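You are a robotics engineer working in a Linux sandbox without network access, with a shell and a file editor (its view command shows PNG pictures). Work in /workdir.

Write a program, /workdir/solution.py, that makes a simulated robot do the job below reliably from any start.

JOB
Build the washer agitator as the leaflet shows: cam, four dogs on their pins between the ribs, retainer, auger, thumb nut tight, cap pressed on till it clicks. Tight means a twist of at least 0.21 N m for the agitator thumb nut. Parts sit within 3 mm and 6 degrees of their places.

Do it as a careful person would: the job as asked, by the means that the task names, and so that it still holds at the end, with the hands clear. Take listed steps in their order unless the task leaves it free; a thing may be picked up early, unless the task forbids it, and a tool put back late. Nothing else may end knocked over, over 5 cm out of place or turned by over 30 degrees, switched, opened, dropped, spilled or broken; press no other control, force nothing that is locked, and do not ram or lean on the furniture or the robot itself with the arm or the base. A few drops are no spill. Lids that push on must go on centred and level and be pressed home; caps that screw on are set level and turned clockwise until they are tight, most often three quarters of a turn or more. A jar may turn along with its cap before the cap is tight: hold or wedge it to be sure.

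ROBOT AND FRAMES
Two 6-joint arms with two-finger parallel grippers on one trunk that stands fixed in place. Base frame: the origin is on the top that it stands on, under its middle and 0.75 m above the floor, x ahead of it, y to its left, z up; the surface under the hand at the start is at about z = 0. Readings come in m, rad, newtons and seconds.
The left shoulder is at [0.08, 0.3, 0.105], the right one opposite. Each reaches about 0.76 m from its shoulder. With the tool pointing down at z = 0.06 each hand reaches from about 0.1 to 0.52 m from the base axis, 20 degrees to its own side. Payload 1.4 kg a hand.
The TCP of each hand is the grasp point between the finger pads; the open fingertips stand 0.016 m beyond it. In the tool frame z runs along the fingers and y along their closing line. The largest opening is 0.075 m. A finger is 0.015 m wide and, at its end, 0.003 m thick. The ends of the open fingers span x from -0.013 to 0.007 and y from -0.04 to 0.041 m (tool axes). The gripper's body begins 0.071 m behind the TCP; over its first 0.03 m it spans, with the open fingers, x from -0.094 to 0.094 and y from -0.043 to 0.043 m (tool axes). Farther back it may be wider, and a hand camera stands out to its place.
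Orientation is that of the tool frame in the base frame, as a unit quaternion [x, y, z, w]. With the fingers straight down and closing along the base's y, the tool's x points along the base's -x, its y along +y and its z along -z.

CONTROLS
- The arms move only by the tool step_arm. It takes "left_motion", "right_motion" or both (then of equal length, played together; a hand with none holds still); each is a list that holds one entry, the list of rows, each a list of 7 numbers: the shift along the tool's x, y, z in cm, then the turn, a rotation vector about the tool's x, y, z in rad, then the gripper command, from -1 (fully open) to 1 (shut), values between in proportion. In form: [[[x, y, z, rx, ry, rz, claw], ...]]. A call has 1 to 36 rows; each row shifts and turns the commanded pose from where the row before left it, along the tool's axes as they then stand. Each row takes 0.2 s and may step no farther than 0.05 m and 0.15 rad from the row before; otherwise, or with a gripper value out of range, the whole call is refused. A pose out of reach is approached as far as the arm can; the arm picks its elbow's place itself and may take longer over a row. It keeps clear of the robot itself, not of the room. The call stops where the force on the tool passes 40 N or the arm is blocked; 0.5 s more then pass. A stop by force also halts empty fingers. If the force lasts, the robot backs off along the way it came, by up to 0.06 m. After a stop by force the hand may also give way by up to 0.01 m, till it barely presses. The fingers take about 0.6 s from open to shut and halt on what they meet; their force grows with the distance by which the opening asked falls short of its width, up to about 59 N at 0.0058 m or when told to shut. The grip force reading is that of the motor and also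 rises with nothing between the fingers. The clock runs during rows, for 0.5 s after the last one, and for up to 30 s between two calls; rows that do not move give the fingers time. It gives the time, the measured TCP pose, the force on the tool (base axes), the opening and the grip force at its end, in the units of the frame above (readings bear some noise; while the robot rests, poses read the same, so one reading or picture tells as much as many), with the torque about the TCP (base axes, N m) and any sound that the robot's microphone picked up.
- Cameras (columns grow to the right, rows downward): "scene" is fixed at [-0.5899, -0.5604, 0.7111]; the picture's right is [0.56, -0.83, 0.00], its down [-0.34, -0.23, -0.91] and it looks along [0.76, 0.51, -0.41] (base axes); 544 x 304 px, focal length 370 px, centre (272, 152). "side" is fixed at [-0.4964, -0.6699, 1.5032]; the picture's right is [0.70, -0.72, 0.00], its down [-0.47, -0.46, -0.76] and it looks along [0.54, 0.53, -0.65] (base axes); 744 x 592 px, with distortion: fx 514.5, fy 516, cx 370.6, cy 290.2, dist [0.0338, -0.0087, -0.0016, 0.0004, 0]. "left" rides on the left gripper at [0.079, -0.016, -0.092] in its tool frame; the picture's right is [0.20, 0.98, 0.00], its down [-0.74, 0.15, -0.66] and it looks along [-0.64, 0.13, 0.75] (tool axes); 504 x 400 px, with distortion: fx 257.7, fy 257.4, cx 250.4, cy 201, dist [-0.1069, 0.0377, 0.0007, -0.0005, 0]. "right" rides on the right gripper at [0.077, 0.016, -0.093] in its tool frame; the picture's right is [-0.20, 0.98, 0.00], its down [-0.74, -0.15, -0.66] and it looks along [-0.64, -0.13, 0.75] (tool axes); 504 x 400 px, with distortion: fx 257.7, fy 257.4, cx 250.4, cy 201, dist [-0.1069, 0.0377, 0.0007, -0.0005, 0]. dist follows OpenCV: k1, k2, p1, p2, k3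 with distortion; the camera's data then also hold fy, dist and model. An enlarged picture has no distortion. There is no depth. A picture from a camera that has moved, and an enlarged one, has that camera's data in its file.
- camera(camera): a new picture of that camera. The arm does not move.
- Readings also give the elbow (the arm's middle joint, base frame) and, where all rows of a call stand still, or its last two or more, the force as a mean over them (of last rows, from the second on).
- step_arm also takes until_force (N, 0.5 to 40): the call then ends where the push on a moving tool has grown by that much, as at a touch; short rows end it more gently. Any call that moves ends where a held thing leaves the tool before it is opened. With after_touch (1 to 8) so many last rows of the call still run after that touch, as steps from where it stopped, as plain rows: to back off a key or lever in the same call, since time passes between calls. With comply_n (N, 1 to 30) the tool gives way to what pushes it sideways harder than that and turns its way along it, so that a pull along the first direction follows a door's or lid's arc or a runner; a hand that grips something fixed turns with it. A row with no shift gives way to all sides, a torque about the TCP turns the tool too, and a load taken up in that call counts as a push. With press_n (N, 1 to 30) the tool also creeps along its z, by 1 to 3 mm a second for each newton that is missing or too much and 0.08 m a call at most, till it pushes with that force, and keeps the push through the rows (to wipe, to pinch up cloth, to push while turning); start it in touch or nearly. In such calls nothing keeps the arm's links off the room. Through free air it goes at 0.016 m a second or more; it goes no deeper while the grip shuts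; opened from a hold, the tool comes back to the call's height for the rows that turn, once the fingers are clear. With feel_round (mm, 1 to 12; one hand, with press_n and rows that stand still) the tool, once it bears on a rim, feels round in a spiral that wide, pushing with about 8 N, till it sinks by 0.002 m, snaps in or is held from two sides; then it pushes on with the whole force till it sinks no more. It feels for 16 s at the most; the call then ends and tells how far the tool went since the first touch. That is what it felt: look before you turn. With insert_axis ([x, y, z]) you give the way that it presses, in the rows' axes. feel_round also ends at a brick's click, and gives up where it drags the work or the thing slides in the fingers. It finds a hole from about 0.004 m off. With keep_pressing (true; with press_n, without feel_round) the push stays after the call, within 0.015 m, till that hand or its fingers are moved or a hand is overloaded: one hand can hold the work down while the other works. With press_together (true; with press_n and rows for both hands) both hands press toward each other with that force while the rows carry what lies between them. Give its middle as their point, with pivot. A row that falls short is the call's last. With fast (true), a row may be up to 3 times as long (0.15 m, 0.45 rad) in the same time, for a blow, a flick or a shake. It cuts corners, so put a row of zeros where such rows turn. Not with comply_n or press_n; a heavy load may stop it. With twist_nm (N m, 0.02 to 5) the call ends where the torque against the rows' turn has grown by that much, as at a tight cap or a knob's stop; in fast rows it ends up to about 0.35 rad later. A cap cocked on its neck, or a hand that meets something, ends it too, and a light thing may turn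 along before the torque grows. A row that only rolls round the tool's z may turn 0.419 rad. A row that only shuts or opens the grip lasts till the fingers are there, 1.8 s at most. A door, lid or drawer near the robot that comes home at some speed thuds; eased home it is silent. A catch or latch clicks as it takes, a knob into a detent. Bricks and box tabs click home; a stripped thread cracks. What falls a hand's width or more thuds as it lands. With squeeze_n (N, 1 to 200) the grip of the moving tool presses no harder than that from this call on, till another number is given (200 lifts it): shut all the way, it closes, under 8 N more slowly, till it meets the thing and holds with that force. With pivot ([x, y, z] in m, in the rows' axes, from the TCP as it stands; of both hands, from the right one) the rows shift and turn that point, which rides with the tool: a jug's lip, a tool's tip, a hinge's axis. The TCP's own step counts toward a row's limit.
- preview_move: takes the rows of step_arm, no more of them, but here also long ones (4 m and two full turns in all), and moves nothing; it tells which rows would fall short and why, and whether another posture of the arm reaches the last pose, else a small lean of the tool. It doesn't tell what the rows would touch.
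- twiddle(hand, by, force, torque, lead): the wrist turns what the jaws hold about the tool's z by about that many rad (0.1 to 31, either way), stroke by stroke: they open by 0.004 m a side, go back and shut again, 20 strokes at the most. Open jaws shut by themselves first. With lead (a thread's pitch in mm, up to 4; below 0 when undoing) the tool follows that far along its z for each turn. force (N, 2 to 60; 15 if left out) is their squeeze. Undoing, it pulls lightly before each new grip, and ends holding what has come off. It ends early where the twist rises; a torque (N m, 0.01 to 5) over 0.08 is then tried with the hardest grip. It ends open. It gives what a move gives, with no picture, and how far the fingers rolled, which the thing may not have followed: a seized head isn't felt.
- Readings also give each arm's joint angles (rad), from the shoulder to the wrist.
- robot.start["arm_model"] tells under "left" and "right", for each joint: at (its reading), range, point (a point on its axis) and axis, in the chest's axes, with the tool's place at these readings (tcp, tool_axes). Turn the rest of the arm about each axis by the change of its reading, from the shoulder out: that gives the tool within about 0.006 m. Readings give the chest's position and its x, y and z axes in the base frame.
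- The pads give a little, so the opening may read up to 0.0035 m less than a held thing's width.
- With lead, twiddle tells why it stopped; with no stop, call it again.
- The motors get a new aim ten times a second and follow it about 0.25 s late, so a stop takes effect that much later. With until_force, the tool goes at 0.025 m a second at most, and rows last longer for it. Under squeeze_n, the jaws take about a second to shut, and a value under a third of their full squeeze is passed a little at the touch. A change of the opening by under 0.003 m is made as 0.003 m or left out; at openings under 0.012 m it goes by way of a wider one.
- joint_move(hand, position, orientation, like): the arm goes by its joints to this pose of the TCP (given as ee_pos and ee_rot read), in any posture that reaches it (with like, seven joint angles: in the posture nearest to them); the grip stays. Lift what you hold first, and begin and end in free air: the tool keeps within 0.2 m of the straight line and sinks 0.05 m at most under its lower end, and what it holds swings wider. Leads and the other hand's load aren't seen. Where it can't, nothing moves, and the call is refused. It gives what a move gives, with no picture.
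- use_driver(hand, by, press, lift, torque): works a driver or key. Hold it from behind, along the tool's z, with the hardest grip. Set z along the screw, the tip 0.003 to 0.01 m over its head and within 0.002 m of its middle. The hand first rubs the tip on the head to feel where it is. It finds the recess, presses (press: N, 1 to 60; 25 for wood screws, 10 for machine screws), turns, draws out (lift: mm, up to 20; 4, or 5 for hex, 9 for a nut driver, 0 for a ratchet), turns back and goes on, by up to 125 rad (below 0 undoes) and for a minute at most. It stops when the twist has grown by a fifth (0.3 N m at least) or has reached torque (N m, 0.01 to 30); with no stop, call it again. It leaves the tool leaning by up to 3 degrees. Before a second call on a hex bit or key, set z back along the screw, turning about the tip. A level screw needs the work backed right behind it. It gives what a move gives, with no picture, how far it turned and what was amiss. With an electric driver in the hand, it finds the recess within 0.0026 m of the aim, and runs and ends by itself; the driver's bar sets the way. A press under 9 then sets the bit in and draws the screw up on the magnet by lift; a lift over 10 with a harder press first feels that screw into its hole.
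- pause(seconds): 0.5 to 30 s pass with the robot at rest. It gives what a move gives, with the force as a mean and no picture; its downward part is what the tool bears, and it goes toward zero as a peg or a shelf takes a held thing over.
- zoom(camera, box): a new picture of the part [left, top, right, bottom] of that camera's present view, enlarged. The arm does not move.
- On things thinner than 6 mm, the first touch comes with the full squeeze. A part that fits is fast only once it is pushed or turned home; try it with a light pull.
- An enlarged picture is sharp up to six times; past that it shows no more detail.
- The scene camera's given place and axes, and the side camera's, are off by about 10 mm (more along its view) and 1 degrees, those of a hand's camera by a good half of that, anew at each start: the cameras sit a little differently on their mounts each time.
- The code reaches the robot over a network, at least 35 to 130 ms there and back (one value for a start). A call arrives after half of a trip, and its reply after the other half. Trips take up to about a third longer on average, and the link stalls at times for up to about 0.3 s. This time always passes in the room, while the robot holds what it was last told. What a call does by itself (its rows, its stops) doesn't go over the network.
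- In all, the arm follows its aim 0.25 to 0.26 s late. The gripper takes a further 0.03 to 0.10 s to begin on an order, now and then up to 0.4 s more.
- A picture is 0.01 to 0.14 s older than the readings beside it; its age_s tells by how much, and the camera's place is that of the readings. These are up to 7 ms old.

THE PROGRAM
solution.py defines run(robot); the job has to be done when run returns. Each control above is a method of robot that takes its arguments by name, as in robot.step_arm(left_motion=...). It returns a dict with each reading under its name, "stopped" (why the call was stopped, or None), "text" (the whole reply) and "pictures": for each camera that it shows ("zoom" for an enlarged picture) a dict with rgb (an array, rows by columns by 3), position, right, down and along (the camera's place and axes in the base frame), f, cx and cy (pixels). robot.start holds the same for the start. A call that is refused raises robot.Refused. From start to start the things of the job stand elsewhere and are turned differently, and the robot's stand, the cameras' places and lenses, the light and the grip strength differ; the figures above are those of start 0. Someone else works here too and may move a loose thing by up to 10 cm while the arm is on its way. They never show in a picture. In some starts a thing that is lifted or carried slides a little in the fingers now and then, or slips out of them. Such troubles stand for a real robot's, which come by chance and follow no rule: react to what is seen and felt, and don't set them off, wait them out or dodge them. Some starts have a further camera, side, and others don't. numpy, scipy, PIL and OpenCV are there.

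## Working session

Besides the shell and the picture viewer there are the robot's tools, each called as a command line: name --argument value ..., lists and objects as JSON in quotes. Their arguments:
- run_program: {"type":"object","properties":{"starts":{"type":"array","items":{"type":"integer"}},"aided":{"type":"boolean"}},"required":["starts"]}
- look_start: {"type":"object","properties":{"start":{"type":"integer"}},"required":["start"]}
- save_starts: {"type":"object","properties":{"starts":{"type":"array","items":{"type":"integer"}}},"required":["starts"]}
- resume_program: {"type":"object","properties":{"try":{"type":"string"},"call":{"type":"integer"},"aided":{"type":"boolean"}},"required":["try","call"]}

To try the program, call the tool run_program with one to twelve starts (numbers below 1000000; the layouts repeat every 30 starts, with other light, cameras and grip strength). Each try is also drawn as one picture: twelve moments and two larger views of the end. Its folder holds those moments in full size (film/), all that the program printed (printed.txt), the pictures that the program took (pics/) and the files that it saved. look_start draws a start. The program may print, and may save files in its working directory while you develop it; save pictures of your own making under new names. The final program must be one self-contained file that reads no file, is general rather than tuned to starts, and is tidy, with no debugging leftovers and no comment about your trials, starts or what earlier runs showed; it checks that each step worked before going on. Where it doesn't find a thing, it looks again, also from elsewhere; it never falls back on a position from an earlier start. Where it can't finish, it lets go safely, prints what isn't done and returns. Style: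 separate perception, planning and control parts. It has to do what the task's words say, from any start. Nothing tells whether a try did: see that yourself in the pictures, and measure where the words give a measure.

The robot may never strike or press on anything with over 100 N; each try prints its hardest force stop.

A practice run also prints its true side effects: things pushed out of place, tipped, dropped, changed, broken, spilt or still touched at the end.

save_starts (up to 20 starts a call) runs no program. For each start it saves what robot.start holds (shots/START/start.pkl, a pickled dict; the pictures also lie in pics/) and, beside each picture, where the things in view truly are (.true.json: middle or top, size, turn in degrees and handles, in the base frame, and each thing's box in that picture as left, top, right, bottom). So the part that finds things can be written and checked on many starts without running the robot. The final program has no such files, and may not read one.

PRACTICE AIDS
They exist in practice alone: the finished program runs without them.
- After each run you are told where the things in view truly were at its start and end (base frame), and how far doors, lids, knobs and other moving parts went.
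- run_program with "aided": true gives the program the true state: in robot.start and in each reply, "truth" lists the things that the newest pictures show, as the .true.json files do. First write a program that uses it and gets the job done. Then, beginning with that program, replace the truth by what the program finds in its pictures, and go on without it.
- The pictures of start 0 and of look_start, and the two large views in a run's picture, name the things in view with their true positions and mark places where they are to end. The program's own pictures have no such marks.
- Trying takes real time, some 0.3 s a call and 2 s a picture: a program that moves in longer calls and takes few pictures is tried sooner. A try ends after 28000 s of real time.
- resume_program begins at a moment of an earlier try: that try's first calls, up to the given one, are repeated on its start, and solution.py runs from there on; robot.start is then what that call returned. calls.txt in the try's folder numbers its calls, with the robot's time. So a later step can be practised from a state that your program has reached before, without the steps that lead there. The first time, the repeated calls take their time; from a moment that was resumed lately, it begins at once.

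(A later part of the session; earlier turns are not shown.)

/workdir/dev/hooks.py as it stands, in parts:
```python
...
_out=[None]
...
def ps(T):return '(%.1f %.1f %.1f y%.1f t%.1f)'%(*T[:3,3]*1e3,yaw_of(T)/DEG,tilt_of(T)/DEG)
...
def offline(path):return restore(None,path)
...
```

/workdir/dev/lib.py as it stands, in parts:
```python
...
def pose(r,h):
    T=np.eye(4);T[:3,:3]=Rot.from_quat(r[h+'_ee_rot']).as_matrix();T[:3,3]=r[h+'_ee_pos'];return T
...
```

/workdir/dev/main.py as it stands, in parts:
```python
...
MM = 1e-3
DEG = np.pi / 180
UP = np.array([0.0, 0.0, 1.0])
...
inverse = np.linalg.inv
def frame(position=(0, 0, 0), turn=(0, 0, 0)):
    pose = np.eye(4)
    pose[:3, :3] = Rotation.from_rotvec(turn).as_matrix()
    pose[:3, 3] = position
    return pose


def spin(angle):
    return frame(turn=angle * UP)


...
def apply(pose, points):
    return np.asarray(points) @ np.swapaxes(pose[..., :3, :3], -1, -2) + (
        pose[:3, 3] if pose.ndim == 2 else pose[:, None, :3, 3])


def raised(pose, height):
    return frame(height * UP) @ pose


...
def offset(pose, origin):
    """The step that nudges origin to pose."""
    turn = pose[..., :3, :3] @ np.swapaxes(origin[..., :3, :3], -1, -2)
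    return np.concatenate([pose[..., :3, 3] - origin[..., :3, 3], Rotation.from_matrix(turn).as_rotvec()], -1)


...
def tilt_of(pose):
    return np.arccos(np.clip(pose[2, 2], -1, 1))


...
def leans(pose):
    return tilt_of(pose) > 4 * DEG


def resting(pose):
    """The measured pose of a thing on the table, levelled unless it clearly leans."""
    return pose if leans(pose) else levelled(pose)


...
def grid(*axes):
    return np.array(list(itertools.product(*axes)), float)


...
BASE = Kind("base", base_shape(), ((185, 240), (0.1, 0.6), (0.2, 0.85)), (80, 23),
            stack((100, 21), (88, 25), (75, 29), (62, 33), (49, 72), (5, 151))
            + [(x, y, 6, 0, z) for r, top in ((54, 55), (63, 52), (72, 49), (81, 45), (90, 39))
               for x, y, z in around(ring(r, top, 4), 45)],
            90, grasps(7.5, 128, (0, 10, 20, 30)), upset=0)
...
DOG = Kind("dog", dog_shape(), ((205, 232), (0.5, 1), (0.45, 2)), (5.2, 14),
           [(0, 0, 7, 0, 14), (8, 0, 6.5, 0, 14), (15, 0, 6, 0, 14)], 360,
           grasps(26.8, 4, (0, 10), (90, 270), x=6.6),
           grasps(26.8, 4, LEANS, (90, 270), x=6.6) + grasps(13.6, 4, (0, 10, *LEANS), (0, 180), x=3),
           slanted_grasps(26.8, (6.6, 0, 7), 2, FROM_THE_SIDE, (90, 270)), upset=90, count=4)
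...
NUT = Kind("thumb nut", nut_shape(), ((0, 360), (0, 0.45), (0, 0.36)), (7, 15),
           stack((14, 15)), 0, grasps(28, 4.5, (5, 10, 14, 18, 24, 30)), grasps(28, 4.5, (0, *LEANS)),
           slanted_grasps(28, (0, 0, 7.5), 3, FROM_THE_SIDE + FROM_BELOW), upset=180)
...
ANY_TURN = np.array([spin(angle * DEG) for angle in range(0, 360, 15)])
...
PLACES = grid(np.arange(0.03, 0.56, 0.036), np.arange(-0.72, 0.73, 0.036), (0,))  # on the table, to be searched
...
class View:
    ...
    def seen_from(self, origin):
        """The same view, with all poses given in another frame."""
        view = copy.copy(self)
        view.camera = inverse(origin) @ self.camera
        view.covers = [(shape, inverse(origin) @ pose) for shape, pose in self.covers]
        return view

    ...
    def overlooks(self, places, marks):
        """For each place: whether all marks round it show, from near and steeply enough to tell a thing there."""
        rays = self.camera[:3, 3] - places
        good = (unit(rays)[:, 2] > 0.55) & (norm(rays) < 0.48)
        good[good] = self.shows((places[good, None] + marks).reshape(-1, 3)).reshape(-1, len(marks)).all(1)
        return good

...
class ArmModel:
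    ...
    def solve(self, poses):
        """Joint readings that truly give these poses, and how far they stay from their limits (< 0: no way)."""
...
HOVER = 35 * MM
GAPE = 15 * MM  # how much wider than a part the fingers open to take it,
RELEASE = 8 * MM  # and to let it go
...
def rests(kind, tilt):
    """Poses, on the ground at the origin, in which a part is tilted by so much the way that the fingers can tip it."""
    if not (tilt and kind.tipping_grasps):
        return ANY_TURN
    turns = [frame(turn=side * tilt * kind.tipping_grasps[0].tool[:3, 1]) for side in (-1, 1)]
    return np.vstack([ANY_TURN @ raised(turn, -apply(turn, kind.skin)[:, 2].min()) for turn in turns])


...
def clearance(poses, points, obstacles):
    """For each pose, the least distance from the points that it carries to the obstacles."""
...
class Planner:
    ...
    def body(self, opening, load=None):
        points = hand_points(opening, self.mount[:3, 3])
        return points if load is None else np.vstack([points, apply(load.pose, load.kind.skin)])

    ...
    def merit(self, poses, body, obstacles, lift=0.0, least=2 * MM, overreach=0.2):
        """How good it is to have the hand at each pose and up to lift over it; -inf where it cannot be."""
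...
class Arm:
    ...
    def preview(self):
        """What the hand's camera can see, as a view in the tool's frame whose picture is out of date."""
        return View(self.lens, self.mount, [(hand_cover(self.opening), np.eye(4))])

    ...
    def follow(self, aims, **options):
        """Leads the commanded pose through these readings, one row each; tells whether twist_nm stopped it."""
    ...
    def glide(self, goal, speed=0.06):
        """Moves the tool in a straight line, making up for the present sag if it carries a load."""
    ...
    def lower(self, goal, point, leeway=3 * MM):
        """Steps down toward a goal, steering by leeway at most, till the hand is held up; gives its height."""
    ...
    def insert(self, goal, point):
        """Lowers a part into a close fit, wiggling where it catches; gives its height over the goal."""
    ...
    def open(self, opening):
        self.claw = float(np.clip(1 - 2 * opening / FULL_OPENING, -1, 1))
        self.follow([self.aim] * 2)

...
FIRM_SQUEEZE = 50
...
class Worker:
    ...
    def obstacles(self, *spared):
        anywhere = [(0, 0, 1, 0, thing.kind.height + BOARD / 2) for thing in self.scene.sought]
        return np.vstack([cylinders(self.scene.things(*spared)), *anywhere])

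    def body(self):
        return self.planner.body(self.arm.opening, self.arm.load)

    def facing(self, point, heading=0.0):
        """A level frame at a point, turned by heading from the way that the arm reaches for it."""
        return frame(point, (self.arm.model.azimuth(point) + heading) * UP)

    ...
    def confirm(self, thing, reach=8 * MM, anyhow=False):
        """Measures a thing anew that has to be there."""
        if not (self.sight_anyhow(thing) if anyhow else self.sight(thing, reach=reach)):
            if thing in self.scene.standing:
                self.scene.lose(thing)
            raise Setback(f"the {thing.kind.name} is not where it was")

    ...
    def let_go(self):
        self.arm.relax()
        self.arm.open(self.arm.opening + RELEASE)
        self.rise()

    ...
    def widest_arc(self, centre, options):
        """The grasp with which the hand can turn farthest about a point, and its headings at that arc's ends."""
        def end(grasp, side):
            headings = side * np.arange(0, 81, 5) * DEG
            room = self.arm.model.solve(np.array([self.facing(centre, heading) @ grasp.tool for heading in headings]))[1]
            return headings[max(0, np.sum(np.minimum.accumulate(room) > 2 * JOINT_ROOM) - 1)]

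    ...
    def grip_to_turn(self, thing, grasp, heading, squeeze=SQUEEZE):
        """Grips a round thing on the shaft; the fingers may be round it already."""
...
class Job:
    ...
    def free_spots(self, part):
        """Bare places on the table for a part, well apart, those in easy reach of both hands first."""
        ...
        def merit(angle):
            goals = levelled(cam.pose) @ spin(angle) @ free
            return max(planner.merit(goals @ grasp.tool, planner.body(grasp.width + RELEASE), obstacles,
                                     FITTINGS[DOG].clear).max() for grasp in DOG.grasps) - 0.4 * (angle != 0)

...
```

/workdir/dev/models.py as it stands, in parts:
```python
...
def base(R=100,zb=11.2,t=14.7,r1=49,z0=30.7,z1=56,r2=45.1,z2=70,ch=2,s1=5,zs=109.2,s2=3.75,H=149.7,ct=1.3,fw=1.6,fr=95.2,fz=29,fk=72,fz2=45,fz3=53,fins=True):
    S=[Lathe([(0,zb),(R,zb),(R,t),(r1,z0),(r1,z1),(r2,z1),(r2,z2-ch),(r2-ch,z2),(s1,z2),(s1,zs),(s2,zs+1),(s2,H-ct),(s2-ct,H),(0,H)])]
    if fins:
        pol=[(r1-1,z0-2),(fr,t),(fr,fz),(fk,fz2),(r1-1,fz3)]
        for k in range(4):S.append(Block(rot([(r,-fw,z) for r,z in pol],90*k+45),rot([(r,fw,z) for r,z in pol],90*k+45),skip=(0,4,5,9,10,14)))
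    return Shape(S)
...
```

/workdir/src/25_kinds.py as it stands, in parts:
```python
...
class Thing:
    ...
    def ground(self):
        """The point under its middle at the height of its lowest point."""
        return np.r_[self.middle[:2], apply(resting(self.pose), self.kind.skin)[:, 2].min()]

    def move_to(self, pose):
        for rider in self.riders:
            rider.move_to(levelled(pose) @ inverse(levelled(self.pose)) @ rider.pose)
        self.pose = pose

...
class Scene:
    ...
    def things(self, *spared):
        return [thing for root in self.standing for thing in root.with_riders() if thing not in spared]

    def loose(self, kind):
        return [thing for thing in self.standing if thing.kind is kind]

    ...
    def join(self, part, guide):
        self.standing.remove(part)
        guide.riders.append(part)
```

```bash
cd /workdir; cat src/80_job.py; cat dev/hooks.py; cat dev/exp_drop2.py; cat dev/build.sh
```

```text
# ======================================================================================
# The job
# ======================================================================================

TABLE = ((0, 360), (0, 0.2), (0.6, 2))  # its colour
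MIDDLE = np.array((0.23, 0.05, 0))  # of the table, between the arms
ATTEMPTS = 8
REST_TILTS = np.array((0, 20, 30, 90, 102, 112, 180)) * DEG  # from which a part that is let go comes to lie on a face


class Job:
    def __init__(self, robot):
        self.link, self.scene = Link(robot), Scene()
        self.left, self.right = self.workers = [Worker(Arm(self.link, hand), self.scene) for hand in ("left", "right")]
        self.busy = self.right  # the other arm is parked
        self.middle_view = None
        self.steps = [("find the base", self.prepare_right),
                      ("find the parts", self.prepare_left),
                      ("fit the cam", lambda: self.fit(CAM)),
                      *((f"fit dog {number + 1}", self.fit_dog) for number in range(DOG.count)),
                      ("fit the retainer", lambda: self.fit(RETAINER)),
                      ("fit the auger", lambda: self.fit(AUGER)),
                      ("start the thumb nut", self.start_nut),
                      ("tighten the thumb nut", self.tighten_nut),
                      ("set the cap on", self.set_cap_on),
                      ("press the cap home", self.press_cap),
                      ("take the hands away", self.clear_hands)]

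    def run(self):
        while self.steps and self.attempt(*self.steps[0]):
            del self.steps[0]
        if self.steps:
            self.withdraw()
            print("Not done:", "; ".join(name for name, _ in self.steps))
        else:
            print("The agitator is built.")

    def attempt(self, name, step):
        for number in range(ATTEMPTS):
            try:
                if number:
                    self.busy.recover()
                if self.middle_view:
                    self.take_stock(doubt_base=number > 0)
                    self.empty_hands()
                    self.place_base()
                step()
                return True
            except Setback as setback:
                print(f"Trying to {name}: {setback}.")
        return False

    def withdraw(self):
        for action in (self.busy.recover, self.empty_hands, self.clear_hands):
            try:
                action()
            except Setback as setback:
                print(f"Withdrawing: {setback}.")

    def use(self, worker):
        if worker is not self.busy:
            self.busy.park()
            self.busy = worker
        return worker

    def clear_hands(self):
        self.busy.park()

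    # ---- knowing where things are

    def prepare_right(self):
        for worker in (self.right, self.left):
            shoulder = worker.arm.model.points[0]
            place = shoulder + 0.24 * unit((worker.arm.tool[:3, 3] - shoulder) * (1, 1, 0))
            worker.arm.glide(hand_frame((*place[:2], 0.205), worker.arm.model.azimuth(place), 16 * DEG), 0.12)
        self.right.calibrate(BASE, 0)
        self.right.search([thing for thing in self.scene.sought if thing.pose[1, 3] < 0])

    def prepare_left(self):
        self.use(self.left).calibrate(CAM, BOARD)
        self.take_stock()
        if not self.use(self.left).go_to_see(MIDDLE, (0.3, 0.34, 0.38)):
            raise Setback("the middle of the table cannot be seen")
        self.middle_view = self.left.arm.look()

    def take_stock(self, doubt_base=False):
        """Finds what is sought, first with the nearer arm and then with either."""
        for base in self.scene.loose(BASE) if doubt_base else ():
            if self.use(self.right).go_to_see(base.pose[:3, 3] + 0.05 * UP, (0.24, 0.28, 0.32)):
                if not self.right.sight(base, reach=20 * MM):
                    self.scene.lose(base)
                    self.right.rise(0)
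        for either in (False, True):
            for worker in self.workers:
                wanted = [thing for thing in self.scene.sought if either or thing.pose[1, 3] * worker.side > 0]
                if wanted:
                    self.use(worker).search(wanted, anyhow=bool(self.middle_view))
        if self.scene.sought:
            raise Setback(f"the {self.scene.sought[0].kind.name} is nowhere to be seen")

    # ---- getting a part into the right hand

    def room_at(self, spots, part):
        """How far a part would stay from all else at these places."""
        others = cylinders(self.scene.things(*part.with_riders()))
        gaps = norm(spots[:, None, :2] - others[:, :2]) - others[:, 2]
        return gaps.min(1) - norm(part.kind.skin[:, :2]).max()

    def free_spots(self, part):
        """Bare places on the table for a part, well apart, those in easy reach of both hands first."""
        spots = grid(np.arange(0.15, 0.37, 0.01), np.arange(-0.04, 0.17, 0.01), (0,))
        spots = spots[self.room_at(spots, part) > 5 * MM]
        merit = 3 * np.minimum(self.room_at(spots, part), 0.06)
        merit -= np.maximum(*(norm(spots[:, :2] - worker.arm.model.points[0, :2]) for worker in self.workers))
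        for radius in (15, 30, 45, 55):
            merit += 2 * self.middle_view.share_of_colour(TABLE, spots[:, None] + ring(radius * MM, 0, 24))
        chosen = []
        for spot in spots[np.argsort(-merit)[:np.sum(merit > merit.max() - 0.4)]]:
            if all(norm(spot - other) > 25 * MM for other in chosen):
                chosen.append(spot)
        return chosen[:8]

    def relays(self, part, goals, lift):
        """Ways to move a part, the best first: a worker, its grasps, and poses that suit the right hand."""
        kind, places = part.kind, []
        for options in (kind.grasps, kind.spare_grasps):
            for number, spot in enumerate(self.free_spots(part)):
                poses = frame(spot) @ ANY_TURN
                if number == len(places):
                    ease = np.array([self.right.ease(Thing(kind, pose), kind.grasps, goals, lift, part)
                                     for pose in (poses if kind is DOG else poses[:1])])
                    places.append(poses[np.resize(ease > ease.max() - 0.25, len(poses))])
                if len(places[number]):
                    yield from ((worker, options, places[number]) for worker in self.workers)
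        for spot in self.free_spots(part):
            if norm(spot[:2] - part.pose[:2, 3]) > 20 * MM:
                yield from ((worker, kind.grasps + kind.spare_grasps, frame(spot) @ ANY_TURN) for worker in self.workers)

    def rightings(self, part):
        """Ways to set down a part that has fallen over: so tilted that it rocks onto its foot, else onto its side."""
        fallen = part.kind.tipping_grasps and tilt_of(part.pose) > 45 * DEG
        for tilt, worker in itertools.product(REST_TILTS[:-1] if fallen else (), self.workers):
            for spot in self.free_spots(part) + [part.ground] * int(part.ground[2] < 1.5 * BOARD):
                yield worker, part.kind.tipping_grasps, frame(spot) @ rests(part.kind, tilt)

    def fetch(self, kind, goals, lift):
        """The right hand takes a part; if it cannot as the part lies, that is first set down on a better spot."""
        part = min(self.scene.loose(kind), key=lambda thing: apart(thing.pose, goals[0]))
        for _ in range(4):
            if part.pose[1, 3] < 0.17 and self.right.ease(part, kind.grasps, goals, lift) > -np.inf:
                break
            for worker, options, poses in itertools.chain(self.rightings(part), self.relays(part, goals, lift)):
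                if worker.ease(part, options, poses, HOVER) > -np.inf:
                    self.use(worker).take(part, options, poses, HOVER)
                    part = worker.put_down(poses)
                    break
        self.use(self.right).take(part, kind.grasps, goals, lift)

    def empty_hands(self):
        """Sets down what a hand still holds, where it came from or else on a free spot."""
        for worker in [worker for worker in self.workers if worker.arm.load]:
            load = worker.arm.load
            spots = np.array([worker.vacated, *self.free_spots(load)])
            for tilt, spot in itertools.product(REST_TILTS, spots[self.room_at(spots, load) > -5 * MM]):
                poses = frame(spot) @ rests(load.kind, tilt)
                if worker.goal_merits(poses, HOVER).max() > -np.inf:
                    self.use(worker).put_down(poses)
                    break
            else:
                raise Setback(f"there is no place for the {load.kind.name}")

    def place_base(self):
        """Moves the base a little if it stands too near the right shoulder, or too far back, to be built on."""
        def slack(spots):
            return np.minimum(norm(spots[..., :2] - self.right.arm.model.points[1, :2]) - 0.2, 0.385 - spots[..., 0])

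        base, = self.scene.loose(BASE)
        place = base.pose[:3, 3]
        if slack(place) < 0 and not self.scene.fitted(AUGER):
            spots = place + grid(*[np.arange(-0.12, 0.12, 0.005)] * 2, (0,))
            room = np.minimum(self.room_at(spots, base), self.room_at((spots + place) / 2, base))
            spots = spots[(slack(spots) > 0.02) & (room > 0)]
            if len(spots):
                spot = min(spots, key=lambda spot: 2 * norm(spot - place) + norm(spot - MIDDLE))
                self.use(self.right).shift_base(base, spot - place)

    # ---- the steps

    def fit(self, kind, seats=None):
        fitting = FITTINGS[kind]
        (guide,), seats = self.scene.fitted(fitting.guide), fitting.seats if seats is None else seats
        self.fetch(kind, levelled(guide.pose) @ seats, fitting.clear)
        seat = self.right.thread_on(guide, seats, fitting)
        part = self.right.release()
        self.right.let_go()
        self.right.check_seat(part, guide, seat)
        self.scene.join(part, guide)
        part.move_to(frame((levelled(guide.pose) @ seat)[:3, 3], yaw_of(part.pose) * UP))

    def fit_dog(self):
        """Fits a dog to a free pin, first turning the cam if none of those suits the hand."""
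        (cam,), planner = self.scene.fitted(CAM), self.right.planner
        free = np.array([seat for seat in DOG_SEATS
                         if all(apart(cam.pose @ seat, dog.pose) > 15 * MM for dog in cam.riders)])
        obstacles = self.right.obstacles(*cam.with_riders(), *self.scene.loose(DOG))

        def merit(angle):
            goals = levelled(cam.pose) @ spin(angle) @ free
            return max(planner.merit(goals @ grasp.tool, planner.body(grasp.width + RELEASE), obstacles,
                                     FITTINGS[DOG].clear).max() for grasp in DOG.grasps) - 0.4 * (angle != 0)

        angle = max(np.arange(-90, 91, 30) * DEG, key=merit)
        if angle:
            self.use(self.right).turn_cam(cam, angle)
        self.fit(DOG, free)

    def start_nut(self):
        auger, = self.scene.fitted(AUGER)
        yaw = yaw_of(self.right.facing(auger.pose[:3, 3], FIRST_HEADING)) - yaw_of(auger.pose)
        seats = FITTINGS[NUT].seats[:1] @ spin(yaw)
        self.fetch(NUT, levelled(auger.pose) @ seats, FITTINGS[NUT].clear)
        self.scene.join(self.right.start_thread(auger, seats), auger)
        self.right.let_go()

    def tighten_nut(self):
        (auger,), (nut,) = self.scene.fitted(AUGER), self.scene.fitted(NUT)
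        self.use(self.right).screw_home(nut)
        self.right.check_seat(nut, auger, frame(NUT_SEAT * UP))

    def set_cap_on(self):
        self.link.sounds = ""
        self.fit(CAP)

    def press_cap(self):
        (auger,), (cap,) = self.scene.fitted(AUGER), self.scene.fitted(CAP)
        self.use(self.right).press_home(cap)
        self.right.check_seat(cap, auger, FITTINGS[CAP].seats[0])


def run(robot):
    Job(robot).run()
"""dev-only instrumentation: logs fits, saves overlays and state"""
import sys,pickle,time,os,traceback,builtins,io
import main
from main import *
np.set_printoptions(suppress=True,linewidth=200,precision=1)
N=[0];CALLS=[0];TRUTH=[];JOB=[None]
_out=[None]
def log(*a):
    if _out[0] is None:_out[0]=open('log.txt','a',buffering=1)
    builtins.print(*a,file=_out[0])
def say(*a):log('!! c%d'%CALLS[0],*a);builtins.print('c%d'%CALLS[0],*a)
main.print=say
def all_kinds():return [k for k in vars(main).values() if isinstance(k,Kind)]+list(getattr(main,'POSTURES',[]))
def name_of(shape):
    for k in all_kinds():
        if shape[0] is k.shape[0]:return k.name
    return 'fingers'
class Pk(pickle.Pickler):
    def persistent_id(s,o):
        if isinstance(o,Kind):return ('kind',o.name)
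        if isinstance(o,list) and o and isinstance(o[0],Lathe):
            for k in all_kinds():
                if o is k.shape:return ('shape',k.name)
        if JOB[0] is not None and o is JOB[0].link.robot:return ('robot','')
class Un(pickle.Unpickler):
    robot=None
    def persistent_load(s,p):
        if p[0]=='robot':return s.robot
        k={k.name:k for k in all_kinds()}[p[1]];return k if p[0]=='kind' else k.shape
def slim(view):
    v=copy.copy(view);v.rgb=cv2.imencode('.webp',(view.rgb*255).round().clip(0,255).astype(np.uint8),[cv2.IMWRITE_WEBP_QUALITY,101])[1];v.lab=None
    for key in('edge_field','colours'):v.__dict__.pop(key,None)
    return v
def fat(v):
    v.rgb=cv2.imdecode(v.rgb,1).astype(np.float32)/255;v.lab=cv2.cvtColor(v.rgb,cv2.COLOR_RGB2Lab);return v
def overlay(view,items):
    im=(np.clip(view.rgb,0,1)*255).astype(np.uint8).copy()
    for shape,pose,col in items:
        P,_=view.outline(shape,pose,6)
        for u in view.pixels(apply(pose,P)):cv2.circle(im,tuple(np.round(u*16).astype(int)),12,col,-1,cv2.LINE_AA,4)
    return im
def ps(T):return '(%.1f %.1f %.1f y%.1f t%.1f)'%(*T[:3,3]*1e3,yaw_of(T)/DEG,tilt_of(T)/DEG)
def keep(view,n,items,text,data):
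    N[0]+=1;os.makedirs('fits',exist_ok=True);im=overlay(view,items)
    cv2.putText(im,'%d %s'%(N[0],text),(4,390),0,.6,(255,0,255),2);cv2.imwrite('fits/%03d.jpg'%N[0],im[...,::-1])
    with open('fits/%03d.pkl'%N[0],'wb') as f:Pk(f).dump((slim(view),n,*data))
_track=main.track
def track_(view,shape,expected,*a,**k):
    t=time.process_time();f=_track(view,shape,expected,*a,**k);n=name_of(shape);d=offset(f.pose,expected);t=time.process_time()-t
    keep(view,n,[(shape,f.pose,(255,0,0))],'%s %.2f'%(n,f.score),(expected,a,k,f))
    log('  #%d c%d %s %s %.2f'%(N[0],CALLS[0],sys._getframe(1).f_code.co_name,n,f.score),ps(f.pose),'d',d[:3]*1e3,d[3:]/DEG,'%.1fs'%t)
    return f
main.track=track=track_
_detect=main.detect
def detect_(view,kind,*a,**k):
    t=time.process_time();fs=_detect(view,kind,*a,**k);t=time.process_time()-t
    keep(view,kind.name,[(kind.shape,f.pose,(255,0,0)) for f in fs],'detect '+kind.name,(None,a,k,fs))
    log('  #%d c%d detect %s'%(N[0],CALLS[0],kind.name),*['%.2f %s'%(f.score,ps(f.pose)) for f in fs],'%.1fs'%t);return fs
main.detect=detect=detect_
_anyhow=main.fit_anyhow
def anyhow_(view,kind,place):
    t=time.process_time();f=_anyhow(view,kind,place);t=time.process_time()-t
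    keep(view,kind.name,[(kind.shape,f.pose,(255,0,0))],'any %s %.2f'%(kind.name,f.score),(place,(),{},f))
    log('  #%d c%d anyhow %s %.2f'%(N[0],CALLS[0],kind.name,f.score),ps(f.pose),'mid',apply(f.pose,kind.middle)*1e3,'from',place*1e3,'%.1fs'%t);return f
main.fit_anyhow=anyhow_
def skin(k):return k.skin
def extent(k):return k.middle,k.radius
class OldFit(tuple):
    def __new__(c,*a):return main.Fit(*a) if len(a)==4 else main.Fit(a[0],a[1],0,a[2])
Un.find_class=lambda s,m,n:OldFit if n=='Fit' else pickle.Unpickler.find_class(s,m,n)
def load_fit(run,i):
    v,n,expected,a,k,f=Un(open('%s/fits/%03d.pkl'%(run,i),'rb')).load()
    return fat(v),{k.name:k for k in all_kinds()}.get(n),expected,a,k,f
_call=Link.call
def call_(self,control,**k):
    CALLS[0]+=1
    if CALLS[0]>1900:raise SystemExit('too many calls')
    r=_call(self,control,**k)
    if r.get('stopped'):log('  c%d STOP'%CALLS[0],r['stopped'])
    if r.get('heard'):log('  c%d HEARD'%CALLS[0],r['heard'])
    for line in r.get('text','').split('\n'):
        if control=='step_arm' and not line.startswith(('left','right','time_s','chest','truth','stops so far','heard','stopped','head pan')):log('  c%d TEXT'%CALLS[0],line[:300])
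    if r.get('truth'):
        TRUTH[:]=r['truth']
        with open('truth.txt','a') as f:builtins.print('c%d'%CALLS[0],truths(),file=f)
    return r
def truths(near=None):
    return '; '.join('%s %s y%s t%s'%(t['name'].replace('agitator ',''),(np.array(t['centre'])*1e3).round().astype(int),t.get('yaw'),t.get('tilt')) for t in TRUTH
        if ('agitator' in t['name'] or 'retainer' in t['name']) and 'leaflet' not in t['name'] and (near is None or norm(np.array(t['centre'][:2])-near[:2])<.06))
Link.call=call_
def after(cls,name,fn):
    old=getattr(cls,name)
    def new(self,*a,**k):
        c=CALLS[0];r=old(self,*a,**k)
        try:s=fn(self,r,*a,**k)
        except Exception as e:s=('LOGERR',repr(e))
        if s:log('   c%d-%d %s'%(c+1,CALLS[0],name),*s)
        return r
    setattr(cls,name,new)
lag=lambda a:offset(a.read_pose,a.aim)
after(Arm,'drive',lambda a,r,path,*x:(norm(lag(a)[:3])>.009 or norm(lag(a)[3:])>.04) and('SHORT',a.hand,lag(a)*1e3,a.joints/DEG,path[-1]/DEG))
after(Arm,'shut',lambda a,r,*x:('%.1f mm %.0f N'%(a.opening*1e3,a.reading('gripper_force')),))
after(Arm,'settle',lambda a,r,goal,point=np.zeros(3),within=.0007:within<.0011 and(a.miss(goal,point)*1e3,'lag',lag(a)[:3]*1e3))
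after(Arm,'lower',lambda a,r,goal,point,**k:(a.miss(goal,point)*1e3,'lag',lag(a)[:3]*1e3,'F',a.reading('force')))
after(Arm,'wiggle',lambda a,r,radius:(radius*1e3,ps(a.tool),'F',a.reading('force')))
after(Arm,'swing',lambda a,r,c,angle,*x,**k:angle<0 and('%.0f'%(angle/DEG),r,ps(a.tool),'F',a.reading('force'),'T',a.reading('torque')*100,'op %.1f'%(a.opening*1e3)))
after(Arm,'push_down',lambda a,r,f:(f,ps(a.tool),'F',a.reading('force')))
after(Worker,'calibrate',lambda w,r,*x:(w.arm.model.errors[:6]/DEG,w.arm.model.errors[6:9]*1e3,w.arm.model.errors[9:12]/DEG,w.arm.model.errors[12:]*1e3))
after(Worker,'check_seat',lambda w,r,part,guide,seat:(offset(part.pose,levelled(guide.pose)@seat)*(1e3,1e3,1e3,1/DEG,1/DEG,1/DEG),truths(part.pose[:3,3])))
after(Worker,'start_thread',lambda w,r,*a:(ps(w.arm.tool),w.arm.reading('force')))
after(Arm,'twist',lambda a,r:('%.2f'%r,))
after(Worker,'take',lambda w,r,t,*x:(w.arm.hand,t.kind.name,ps(t.pose)))
def save(job,tag):
    d=dict(vars(job));d['steps']=len(job.steps)
    if d.get('middle_view'):d['middle_view']=slim(d['middle_view'])
    r=job.link.readings;job.link.readings={k:v for k,v in r.items() if k not in('pictures','truth')}
    with open('state_%s.pkl'%tag,'wb') as f:Pk(f).dump((d,CALLS[0],N[0]))
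    job.link.readings=r
def restore(robot,path):
    u=Un(open(path,'rb'));u.robot=robot;d,CALLS[0],N[0]=u.load()
    job=Job.__new__(Job);W,A,L=main.Worker,main.Arm,main.Link;main.Worker=main.Arm=main.Link=lambda *a:None
    try:job.__init__(robot)
    finally:main.Worker,main.Arm,main.Link=W,A,L
    d['steps']=job.steps[-d['steps']:]
    if d.get('middle_view'):fat(d['middle_view'])
    vars(job).update(d)
    for w in(job.left,job.right):w.arm.model.errors=np.r_[w.arm.model.errors,0][:13]
    job.workers=[job.left,job.right];JOB[0]=job;return job
def offline(path):return restore(None,path)
_attempt=Job.attempt
def attempt_(job,name,step):
    JOB[0]=job;log('== c%d %s t=%.0f cpu=%.0f wall=%s rss=%d'%(CALLS[0],name,job.link.readings['time_s'],time.process_time(),time.strftime('%H:%M:%S'),__import__('resource').getrusage(0).ru_maxrss/1024));save(job,'c%d'%CALLS[0]);return _attempt(job,name,step)
Job.attempt=attempt_
_recover=Worker.recover
def recover_(w):
    save(JOB[0],'r%d'%CALLS[0]);log('== c%d recover'%CALLS[0],w.arm.hand,'opening %.1f'%(w.arm.opening*1e3));return _recover(w)
Worker.recover=recover_
"""practice only: drops parts on purpose, then does the job"""
import hooks
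from hooks import *
def landed(job,w,kind,at):
    w.arm.open(.075);th=w.release();job.scene.lose(th);w.arm.open(.075);w.rise(.03)
    if w.go_to_see(at,(.22,.26,.3)):w.arm.look()
    ts=[t for t in TRUTH if t['name'].endswith(kind.name)]
    if ts:t=min(ts,key=lambda t:norm(np.array(t['centre'][:2])-at[:2]));say('LANDED',kind.name,t['centre'],t.get('tilt'))
    job.take_stock()
def topple(job,w,thing,tilt,rng):
    job.use(w);kind=thing.kind
    opts=[g for g in list(kind.grasps)+list(kind.spare_grasps) if kind is not DOG or g.width>.02]
    opts=[g for g in opts if w.ease(thing,[g],thing.pose@ANY_TURN,HOVER)>2]
    g=max(opts,key=lambda g:norm(g.tool[:2,2]))
    w.take(thing,[g],thing.pose@ANY_TURN,HOVER)
    spots=grid(np.arange(.15,.34,.02),w.side*np.arange(-.05,.5,.02),(0,))
    spots=spots[job.room_at(spots,w.arm.load)>.025]
    spots=spots[rng.permutation(len(spots))[:40]]
    load=w.arm.load;c=[]
    for p in spots:
        for h in(-90,-45,0,45,90):
            for pitch in(-30,-15,20,35,50,70,90,110):
                for z in(.045,.07,.1,.14):
                    c.append(hand_frame(p+(z+kind.radius*.7)*UP,w.arm.model.azimuth(p)+h*DEG,pitch*DEG))
    c=np.array(c);t=np.arccos((c@load.pose)[:,2,2])/DEG;c,t=c[abs(t-tilt)<45],t[abs(t-tilt)<45]
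    m=np.concatenate([w.planner.merit(x,w.body(),w.obstacles(),least=.015,overreach=0) for x in np.array_split(c,1+len(c)//300)])
    m=np.where(m>-np.inf,0.3*m-abs(t-tilt)/25-c[:,2,3]/.06,-np.inf)
    w.go_to_any(c[np.argsort(-m)])
    log('DROP',kind.name,ps(w.held().pose));landed(job,w,kind,w.held().pose[:3,3]*(1,1,0))
def drop_at(job,w,thing,p):
    goals=frame(p)@ANY_TURN
    if w is job.right:job.fetch(thing.kind,goals,.005)
    else:job.use(w).take(thing,thing.kind.grasps,goals,.005)
    w.travel(goals[w.best_goal(goals,.005)]@inverse(w.arm.load.pose));log('DROP',thing.kind.name,ps(w.held().pose));landed(job,w,thing.kind,p*(1,1,0))
def scenario(job,n,rng):
    L,R=job.left,job.right;one=lambda k:job.scene.loose(k)[0];b=one(BASE).pose[:3,3]
    at=lambda r,a,z:b+np.array((r*np.cos(a*DEG),r*np.sin(a*DEG),z))
    return [
     [lambda:topple(job,R,one(CAP),90,rng),lambda:topple(job,L,one(DOG),90,rng)],
     [lambda:topple(job,R,one(CAP),150,rng),lambda:drop_at(job,L,one(CAM),one(RETAINER).pose[:3,3]+(0,.045,.05))],
     [lambda:topple(job,R,one(NUT),90,rng),lambda:drop_at(job,R,one(CAM),at(.085,rng.uniform(60,120),.11))],
     [lambda:drop_at(job,R,one(CAP),at(.07,rng.uniform(-120,-60),.13)),lambda:topple(job,L,one(DOG),110,rng)],
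     [lambda:drop_at(job,R,one(AUGER),at(.125,rng.uniform(-120,-60),.09)),lambda:drop_at(job,R,one(DOG),at(.07,rng.uniform(60,120),.09))],
     [lambda:drop_at(job,R,one(RETAINER),at(.09,rng.uniform(60,120),.11)),lambda:job.use(R).shift_base(one(BASE),np.array((.02,.02,0)))],
    ][n]
def run(robot):
    job=Job(robot)
    for name,step in job.steps[:2]:
        if not job.attempt(name,step):return
    del job.steps[:2]
    s=int(os.getcwd().split('start')[-1]);rng=np.random.default_rng(s)
    for act in scenario(job,s%6,rng):
        try:act()
        except (Setback,ValueError) as e:
            say('failed',repr(e))
            try:job.busy.recover();job.take_stock();job.empty_hands()
            except Setback:pass
    job.run()
cat /workdir/src/*.py > /workdir/dev/main.py
```

```bash
cd /workdir; cat > tmp/e1.py <<'EOF'
import sys; sys.path.insert(0,'/workdir/dev'); from sub import sub
sub('70_skills','''        """Lifts the base by its shaft and sets it down a step away."""
        arm = self.arm
        self.grip_to_turn(base, self.widest_arc(base.pose[:3, 3], BASE.grasps)[0], 0, FIRM_SQUEEZE)
        goal = frame(step) @ arm.tool
        arm.glide(raised(arm.tool, 20 * MM))
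        arm.glide(raised(goal, 20 * MM))
        arm.lower(goal, np.zeros(3))
        base.move_to(frame(step) @ base.pose)
        self.let_go()
        self.confirm(base, reach=20 * MM)
''','''        """Lifts the base by its shaft and sets it down a step away; the arm sags by half of the lift."""
        arm, lift = self.arm, 32 * MM * UP
        self.grip_to_turn(base, self.widest_arc(base.pose[:3, 3], BASE.grasps)[0], 0, FIRM_SQUEEZE)
        start = arm.tool
        shifts = np.vstack([np.linspace(0 * UP, lift, 8), np.linspace(lift, lift + step, 16),
                            np.linspace(lift + step, step, 10)])
        arm.follow([frame(shift) @ arm.aim for shift in shifts])
        base.move_to(frame(offset(arm.tool, start)[:3] * (1, 1, 0)) @ base.pose)
        self.let_go()
        self.confirm(base, reach=20 * MM)
''')
sub('70_skills','''        return max(((grasp, end(grasp, 1), end(grasp, -1)) for grasp in options), key=lambda arc: arc[1] - arc[2])
''','''        def merit(arc):
            grasp, first, last = arc
            _, (room,) = self.arm.model.solve(raised(self.facing(centre) @ grasp.tool, HOVER)[None])
            return room > 0, first - last

        return max(((grasp, end(grasp, 1), end(grasp, -1)) for grasp in options), key=merit)
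''')
sub('50_planning','''        places = np.array([foot @ spin(azimuth * DEG) @ frame((radius, 0, height), (0, -lean * DEG, 0))
                           for azimuth, radius, height, lean
                           in grid(range(-80, 81, 20), (0.16, 0.22, 0.28, 0.34), (0.15, 0.2), (0, 15, 30))])
''','''        heights = body[:, 2].max() + np.array((0.135, 0.185, 0.22))
        places = np.array([foot @ spin(azimuth * DEG) @ frame((radius, 0, height), (0, -lean * DEG, 0))
                           for azimuth, radius, height, lean
                           in grid(range(-80, 81, 20), (0.16, 0.22, 0.28, 0.34), heights, (0, 17, 34))])
''')
sub('70_skills','''        shown = np.array([preview.seen_from(inverse(pose)).overlooks(PLACES, marks) for pose in poses])
''','''        if not len(poses):
            return
        shown = np.array([preview.seen_from(inverse(pose)).overlooks(PLACES, marks) for pose in poses])
''')
EOF
python3 tmp/e1.py; sh dev/build.sh; ls runs | tail -14; ls runs/030_start40/*.pkl runs/030_start32/*.pkl runs/030_start34/*.pkl runs/030_start37/*.pkl | xargs -n1 basename | tr '\n' ' '; cat tmp/tip.py; cat runs/030_start40/printed.txt | head -30
```

```text
029_start26
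029_start27
030_start30
030_start31
030_start32
030_start33
030_start34
030_start35
030_start36
030_start37
030_start38
030_start39
030_start40
030_start41
state_c125.pkl state_c184.pkl state_c2.pkl state_c25.pkl state_c255.pkl state_c317.pkl state_c398.pkl state_c495.pkl state_c570.pkl state_c617.pkl state_r417.pkl state_r498.pkl state_r617.pkl state_r622.pkl state_r627.pkl state_r632.pkl state_r637.pkl state_r642.pkl state_r647.pkl state_r652.pkl state_c2.pkl state_c25.pkl state_c275.pkl state_c389.pkl state_c453.pkl state_c526.pkl state_c598.pkl state_c677.pkl state_c717.pkl state_r1017.pkl state_r1142.pkl state_r1162.pkl state_r1192.pkl state_r201.pkl state_r308.pkl state_r720.pkl state_r753.pkl state_r882.pkl state_r890.pkl state_c115.pkl state_c2.pkl state_c35.pkl state_r175.pkl state_c135.pkl state_c2.pkl state_c221.pkl state_c34.pkl state_r315.pkl state_r420.pkl state_r520.pkl state_r619.pkl state_r628.pkl state_r642.pkl state_r663.pkl state_r674.pkl import sys; sys.path.insert(0,'/workdir/dev')
from hooks import *
import hooks
hooks._out[0]=open('/dev/null','w')
j=offline(f'runs/029_start20/'+sorted([f for f in os.listdir('runs/029_start20') if f.startswith('state_c')],key=lambda f:int(f[7:-4]))[3])
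rng=np.random.default_rng(0)
j.scene.standing[:]=j.scene.loose(BASE)
for k,T in ((DOG,90),(NUT,90),(CAP,90),(NUT,180),(CAP,180)):
    print(k.name,T)
    for i in range(8):
        while 1:
            p=np.array((rng.uniform(.15,.38),rng.uniform(-.5,.3),0));th=Thing(k,frame(p)@rests(k,T*DEG)[rng.integers(48)])
            if j.room_at(p[None],th)[0]>.02:break
        j.scene.standing.append(th);t=time.time();res=None
        for w,o,P in j.rightings(th):
            m,g,turn=w.planner.transfer(th,o,P,HOVER,w.obstacles(th))
            if g is not None:res=(w.arm.hand,'goal tilt %.0f'%(tilt_of(P[0])/DEG),'pitch %.0f'%(180-tilt_of(g.tool)/DEG),'m %.1f'%m);break
        print('  ',ps(th.pose),res,'%.0fs'%(time.time()-t),flush=True);j.scene.standing.remove(th)
c79 LANDED auger [0.345, -0.294, 0.042] 0
c132 LANDED dog [0.267, 0.055, 0.006] 90
c315 Trying to fit dog 1: no grasp suits the dog.
c420 Trying to fit dog 1: no grasp suits the dog.
c520 Trying to fit dog 1: no grasp suits the dog.
c619 Trying to fit dog 1: no grasp suits the dog.
c628 Trying to fit dog 1: the dog is not where it was.
c642 Trying to fit dog 1: the dog is not where it was.
c663 Trying to fit dog 1: the right arm was stopped: stopped in row 6 (right hand): the held thing left the tool; the commanded pose is now the measured one.
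c674 Trying to fit dog 1: no grasp suits the dog.
c677 Not done: fit dog 1; fit dog 2; fit dog 3; fit dog 4; fit the retainer; fit the auger; start the thumb nut; tighten the thumb nut; set the cap on; press the cap home; take the hands away
```

```bash
cd /workdir; cat > tmp/tip2.py <<'EOF'
import sys; sys.path.insert(0,'/workdir/dev')
from hooks import *
import hooks
hooks._out[0]=open('/dev/null','w')
j=offline('runs/030_start40/state_r315.pkl')
for t in j.scene.things():print(t.kind.name,ps(t.pose),t.middle*1e3)
d=[t for t in j.scene.loose(DOG) if leans(t.pose)][0]
print(d.pose[:3,:3], j.free_spots(d))
for w in j.workers:
    for g in DOG.tipping_grasps:
        tools=(resting(d.pose)@g.tool)[None];body=w.planner.body(g.width+GAPE)
        J,room=w.arm.model.solve(tools);r2=w.arm.model.solve(raised(tools,HOVER))[1]
        m=w.planner.merit(tools,body,w.obstacles(d),HOVER)
        if tools[0,2,2]<-0.5:
          th=[max(w.planner.merit(frame(s)@rests(DOG,t*DEG)@g.tool,w.planner.body(g.width+RELEASE),w.obstacles(d),HOVER).max() for s in j.free_spots(d)) for t in (0,20,30)]
          print(w.arm.hand,tools[0,:3,2].round(2)*100,'x',tools[0,:3,0].round(2)*100,'room %.2f %.2f'%(room[0],r2[0]),'clear %.0f'%(clearance(tools,body,w.obstacles(d))[0]*1e3),'low %.1f'%((apply(tools,body)[...,2].min()-d.ground[2])*1e3),m,th)
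EOF
python3 tmp/tip2.py
```

```text
base (262.2 -99.8 -0.1 y38.5 t0.4) [ 261.8 -100.    75.4]
cam (262.2 -99.8 71.9 y38.0 t0.0) [262.2 -99.8  89.9]
thumb nut (275.2 -570.4 1.0 y11.5 t0.0) [ 275.4 -570.4    8.5]
cap (355.0 -538.3 11.2 y-33.8 t0.4) [ 355.  -538.3   26.7]
retainer (297.9 136.2 8.4 y-22.6 t0.2) [297.9 136.2  16.9]
dog (388.0 218.9 9.4 y-0.9 t0.0) [395.  218.8  16.4]
dog (395.1 165.0 1.6 y-0.4 t0.0) [402.1 165.    8.6]
dog (376.5 271.8 9.5 y-15.5 t0.1) [383.2 269.9  16.5]
auger (347.2 -291.5 0.3 y79.3 t0.1) [ 347.1 -291.4   42.3]
dog (151.7 40.2 10.5 y15.3 t88.4) [160.3  35.3   9.8]
[[ 1.   0.1  0.3]
 [ 0.3  0.1 -1. ]
 [-0.1  1.   0. ]] [array([0.1, 0. , 0. ]), array([0.2, 0.1, 0. ]), array([0.1, 0. , 0. ]), array([0.2, 0.1, 0. ]), array([0.2, 0. , 0. ]), array([ 0.1, -0. ,  0. ]), array([0.2, 0. , 0. ]), array([0.2, 0. , 0. ])]
left [-12.  -6. -99.] x [ 27. -96.   3.] room -0.90 -0.90 clear 26 low 1.9 [-inf] [np.float64(-inf), np.float64(-inf), np.float64(-inf)]
left [-21.  30. -93.] x [ 20. -92. -35.] room -0.89 -0.89 clear -5 low 0.1 [-inf] [np.float64(-inf), np.float64(-inf), np.float64(-inf)]
left [-24.  43. -87.] x [ 17. -86. -47.] room -0.89 -0.89 clear -16 low -0.5 [-inf] [np.float64(-inf), np.float64(-inf), np.float64(1.9523250616891377)]
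left [-26.  54. -80.] x [ 14. -80. -59.] room -0.89 -0.89 clear -25 low -1.1 [-inf] [np.float64(-inf), np.float64(1.945005378795712), np.float64(1.9977584133254844)]
left [-27.  64. -72.] x [ 11. -72. -68.] room -0.89 -0.89 clear -24 low -1.5 [-inf] [np.float64(-inf), np.float64(1.9631656553513783), np.float64(1.9971711089243345)]
left [-25.  52. -82.] x [-15.  82.  56.] room -0.00 -0.11 clear -14 low -0.9 [-inf] [np.float64(-inf), np.float64(1.8170274860650002), np.float64(1.830387714740186)]
left [-24.  43. -87.] x [-17.  86.  47.] room 0.11 -0.01 clear -12 low -0.5 [-inf] [np.float64(-inf), np.float64(-inf), np.float64(1.8228541942450016)]
left [-21.  30. -93.] x [-20.  92.  35.] room 0.26 0.14 clear -3 low 0.1 [-inf] [np.float64(-inf), np.float64(-inf), np.float64(1.811660327629727)]
left [-18.  19. -96.] x [-23.  95.  23.] room 0.39 0.26 clear 2 low 0.8 [-inf] [np.float64(-inf), np.float64(-inf), np.float64(-inf)]
left [-12.  -6. -99.] x [-27.  96.  -3.] room 0.23 0.33 clear 17 low 1.9 [2.] [np.float64(-inf), np.float64(-inf), np.float64(-inf)]
right [-12.  -6. -99.] x [ 27. -96.   3.] room 0.32 0.20 clear 38 low 1.9 [1.9] [np.float64(-inf), np.float64(-inf), np.float64(-inf)]
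right [-21.  30. -93.] x [ 20. -92. -35.] room 0.29 0.39 clear 11 low 0.1 [1.9] [np.float64(-inf), np.float64(-inf), np.float64(-inf)]
right [-24.  43. -87.] x [ 17. -86. -47.] room 0.16 0.25 clear 3 low -0.5 [1.2] [np.float64(-inf), np.float64(-inf), np.float64(1.8972577386026281)]
right [-26.  54. -80.] x [ 14. -80. -59.] room 0.02 0.11 clear -2 low -1.1 [-inf] [np.float64(-inf), np.float64(1.8995908413341513), np.float64(1.919652348606324)]
right [-27.  64. -72.] x [ 11. -72. -68.] room -0.09 -0.01 clear -10 low -1.5 [-inf] [np.float64(-inf), np.float64(1.914461488705513), np.float64(1.9545527133100546)]
right [-25.  52. -82.] x [-15.  82.  56.] room -0.28 -0.28 clear -14 low -0.9 [-inf] [np.float64(-inf), np.float64(1.9440508058424746), np.float64(1.9976250137014935)]
right [-24.  43. -87.] x [-17.  86.  47.] room -0.28 -0.28 clear -12 low -0.5 [-inf] [np.float64(-inf), np.float64(1.8573922587459646), np.float64(1.9975894210939629)]
right [-21.  30. -93.] x [-20.  92.  35.] room -0.30 -0.30 clear -3 low 0.1 [-inf] [np.float64(-inf), np.float64(-inf), np.float64(1.8591064656914096)]
right [-18.  19. -96.] x [-23.  95.  23.] room -0.32 -0.32 clear 2 low 0.8 [-inf] [np.float64(-inf), np.float64(-inf), np.float64(-inf)]
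right [-12.  -6. -99.] x [-27.  96.  -3.] room -0.38 -0.38 clear 17 low 1.9 [-inf] [np.float64(-inf), np.float64(-inf), np.float64(-inf)]
```

```bash
cd /workdir; cat runs/030_start32/printed.txt | cut -c1-200; cat > tmp/tip3.py <<'EOF'
import sys; sys.path.insert(0,'/workdir/dev')
from hooks import *
import hooks
hooks._out[0]=open('/dev/null','w')
j=offline('runs/030_start32/state_r622.pkl')
for t in j.scene.standing:print(t.kind.name,ps(t.pose),t.middle*1e3)
d=j.scene.loose(NUT)[0]
print(d.pose[:3,:3]*100, np.array(j.free_spots(d))[:,:2].T*1e3)
for w in j.workers:
    for g in NUT.tipping_grasps:
        tools=resting(d.pose)@ANY_TURN@g.tool;body=w.planner.body(g.width+GAPE)
        J,room=w.arm.model.solve(tools);r2=w.arm.model.solve(raised(tools,HOVER))[1]
        m=w.planner.merit(tools,body,w.obstacles(d),HOVER);cl=clearance(tools,body,w.obstacles(d));low=apply(tools,body)[...,2].min(1)-d.ground[2]
        ok=np.nonzero((np.minimum(room,r2)>0)&(low>-.003))[0]
        print(w.arm.hand,'%.0f'%(180-tilt_of(g.tool)/DEG),' | '.join('z%s cl %.0f low %.1f m %.1f'%((tools[i,:3,2]*100).astype(int),cl[i]*1e3,low[i]*1e3,m[i]) for i in ok))
EOF
python3 tmp/tip3.py
```

```text
c77 LANDED thumb nut [0.231, 0.027, 0.014] 84
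c122 LANDED cam [0.176, 0.022, 0.029] 15
c417 Trying to fit dog 4: the dog is not where it was.
c498 Trying to fit the retainer: no grasp suits the retainer.
c617 Trying to start the thumb nut: no grasp suits the thumb nut.
c622 Trying to start the thumb nut: no grasp suits the thumb nut.
c627 Trying to start the thumb nut: no grasp suits the thumb nut.
c632 Trying to start the thumb nut: no grasp suits the thumb nut.
c637 Trying to start the thumb nut: no grasp suits the thumb nut.
c642 Trying to start the thumb nut: no grasp suits the thumb nut.
c647 Trying to start the thumb nut: no grasp suits the thumb nut.
c652 Trying to start the thumb nut: no grasp suits the thumb nut.
c656 Not done: start the thumb nut; tighten the thumb nut; set the cap on; press the cap home; take the hands away
base (214.3 -89.8 -0.5 y82.7 t0.2) [214.1 -89.7  75. ]
cap (340.7 -440.7 8.3 y-3.1 t0.5) [ 340.9 -440.6   23.8]
thumb nut (237.6 27.8 15.4 y-168.6 t95.8) [230.3  26.3  14.7]
[[ -9.9 -19.8 -97.5]
 [ -2.   98.  -19.7]
 [ 99.5  -0.  -10.1]] [[170. 150. 200. 230. 260. 290. 210. 190.]
 [ 80.  60.  90.  90.  80.  70. 120.  60.]]
left 90 z[  9   2 -99] cl -8 low 10.8 m -inf | z[ 14 -23 -96] cl -4 low 4.6 m -inf | z[  4  27 -96] cl -8 low 4.6 m -inf
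left 68 z[ 45   9 -88] cl -7 low 8.9 m -inf | z[ 40  32 -85] cl -10 low 2.8 m -inf
left 60 z[ 57  11 -81] cl -7 low 8.4 m -inf | z[ 52  33 -78] cl -10 low 2.3 m -inf
left 52 z[ 67  13 -72] cl -7 low 8.1 m -inf | z[ 63  33 -69] cl -12 low 2.0 m -inf
left 45 
left 54 z[ 65  13 -74] cl -31 low 3.9 m -inf
left 60 z[ 52  33 -78] cl -12 low 2.3 m -inf | z[ 57  11 -81] cl -18 low 8.4 m -inf
left 68 z[ 40  32 -85] cl -10 low 2.8 m -inf | z[ 45   9 -88] cl -7 low 8.9 m -inf
left 75 z[ 29  31 -90] cl -9 low 3.3 m -inf | z[ 34   7 -93] cl -7 low 9.4 m -inf
left 90 z[  4  27 -96] cl -10 low 4.6 m -inf | z[  9   2 -99] cl -8 low 10.8 m -inf
left 148 
left 142 
left 136 
left 144 
left 150 
left 156 
right 90 z[  9   2 -99] cl -8 low 10.8 m -inf | z[ 14 -23 -96] cl -4 low 4.6 m -inf | z[ -1  50 -86] cl -7 low -1.0 m -inf | z[  4  27 -96] cl -8 low 4.6 m -inf
right 68 z[ 45   9 -88] cl -7 low 8.9 m -inf | z[ 50 -14 -85] cl -5 low 2.8 m -inf | z[ 53 -36 -76] cl -0 low -2.6 m -inf
right 60 z[ 57  11 -81] cl -7 low 8.4 m -inf | z[ 61 -10 -78] cl -6 low 2.3 m -inf
right 52 z[ 67  13 -72] cl -7 low 8.1 m -inf | z[ 71  -6 -69] cl -6 low 2.0 m -inf
right 45 
right 54 
right 60 z[ 61 -10 -78] cl -17 low 2.3 m -inf
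right 68 z[ 50 -14 -85] cl -5 low 2.8 m -inf | z[ 53 -36 -76] cl -0 low -2.6 m -inf
right 75 z[ 34   7 -93] cl -7 low 9.4 m -inf | z[ 39 -17 -90] cl -5 low 3.3 m -inf | z[ 43 -40 -80] cl 0 low -2.1 m -inf
right 90 z[ 14 -23 -96] cl -4 low 4.6 m -inf
right 148 
right 142 
right 136 
right 144 
right 150 
right 156 
```

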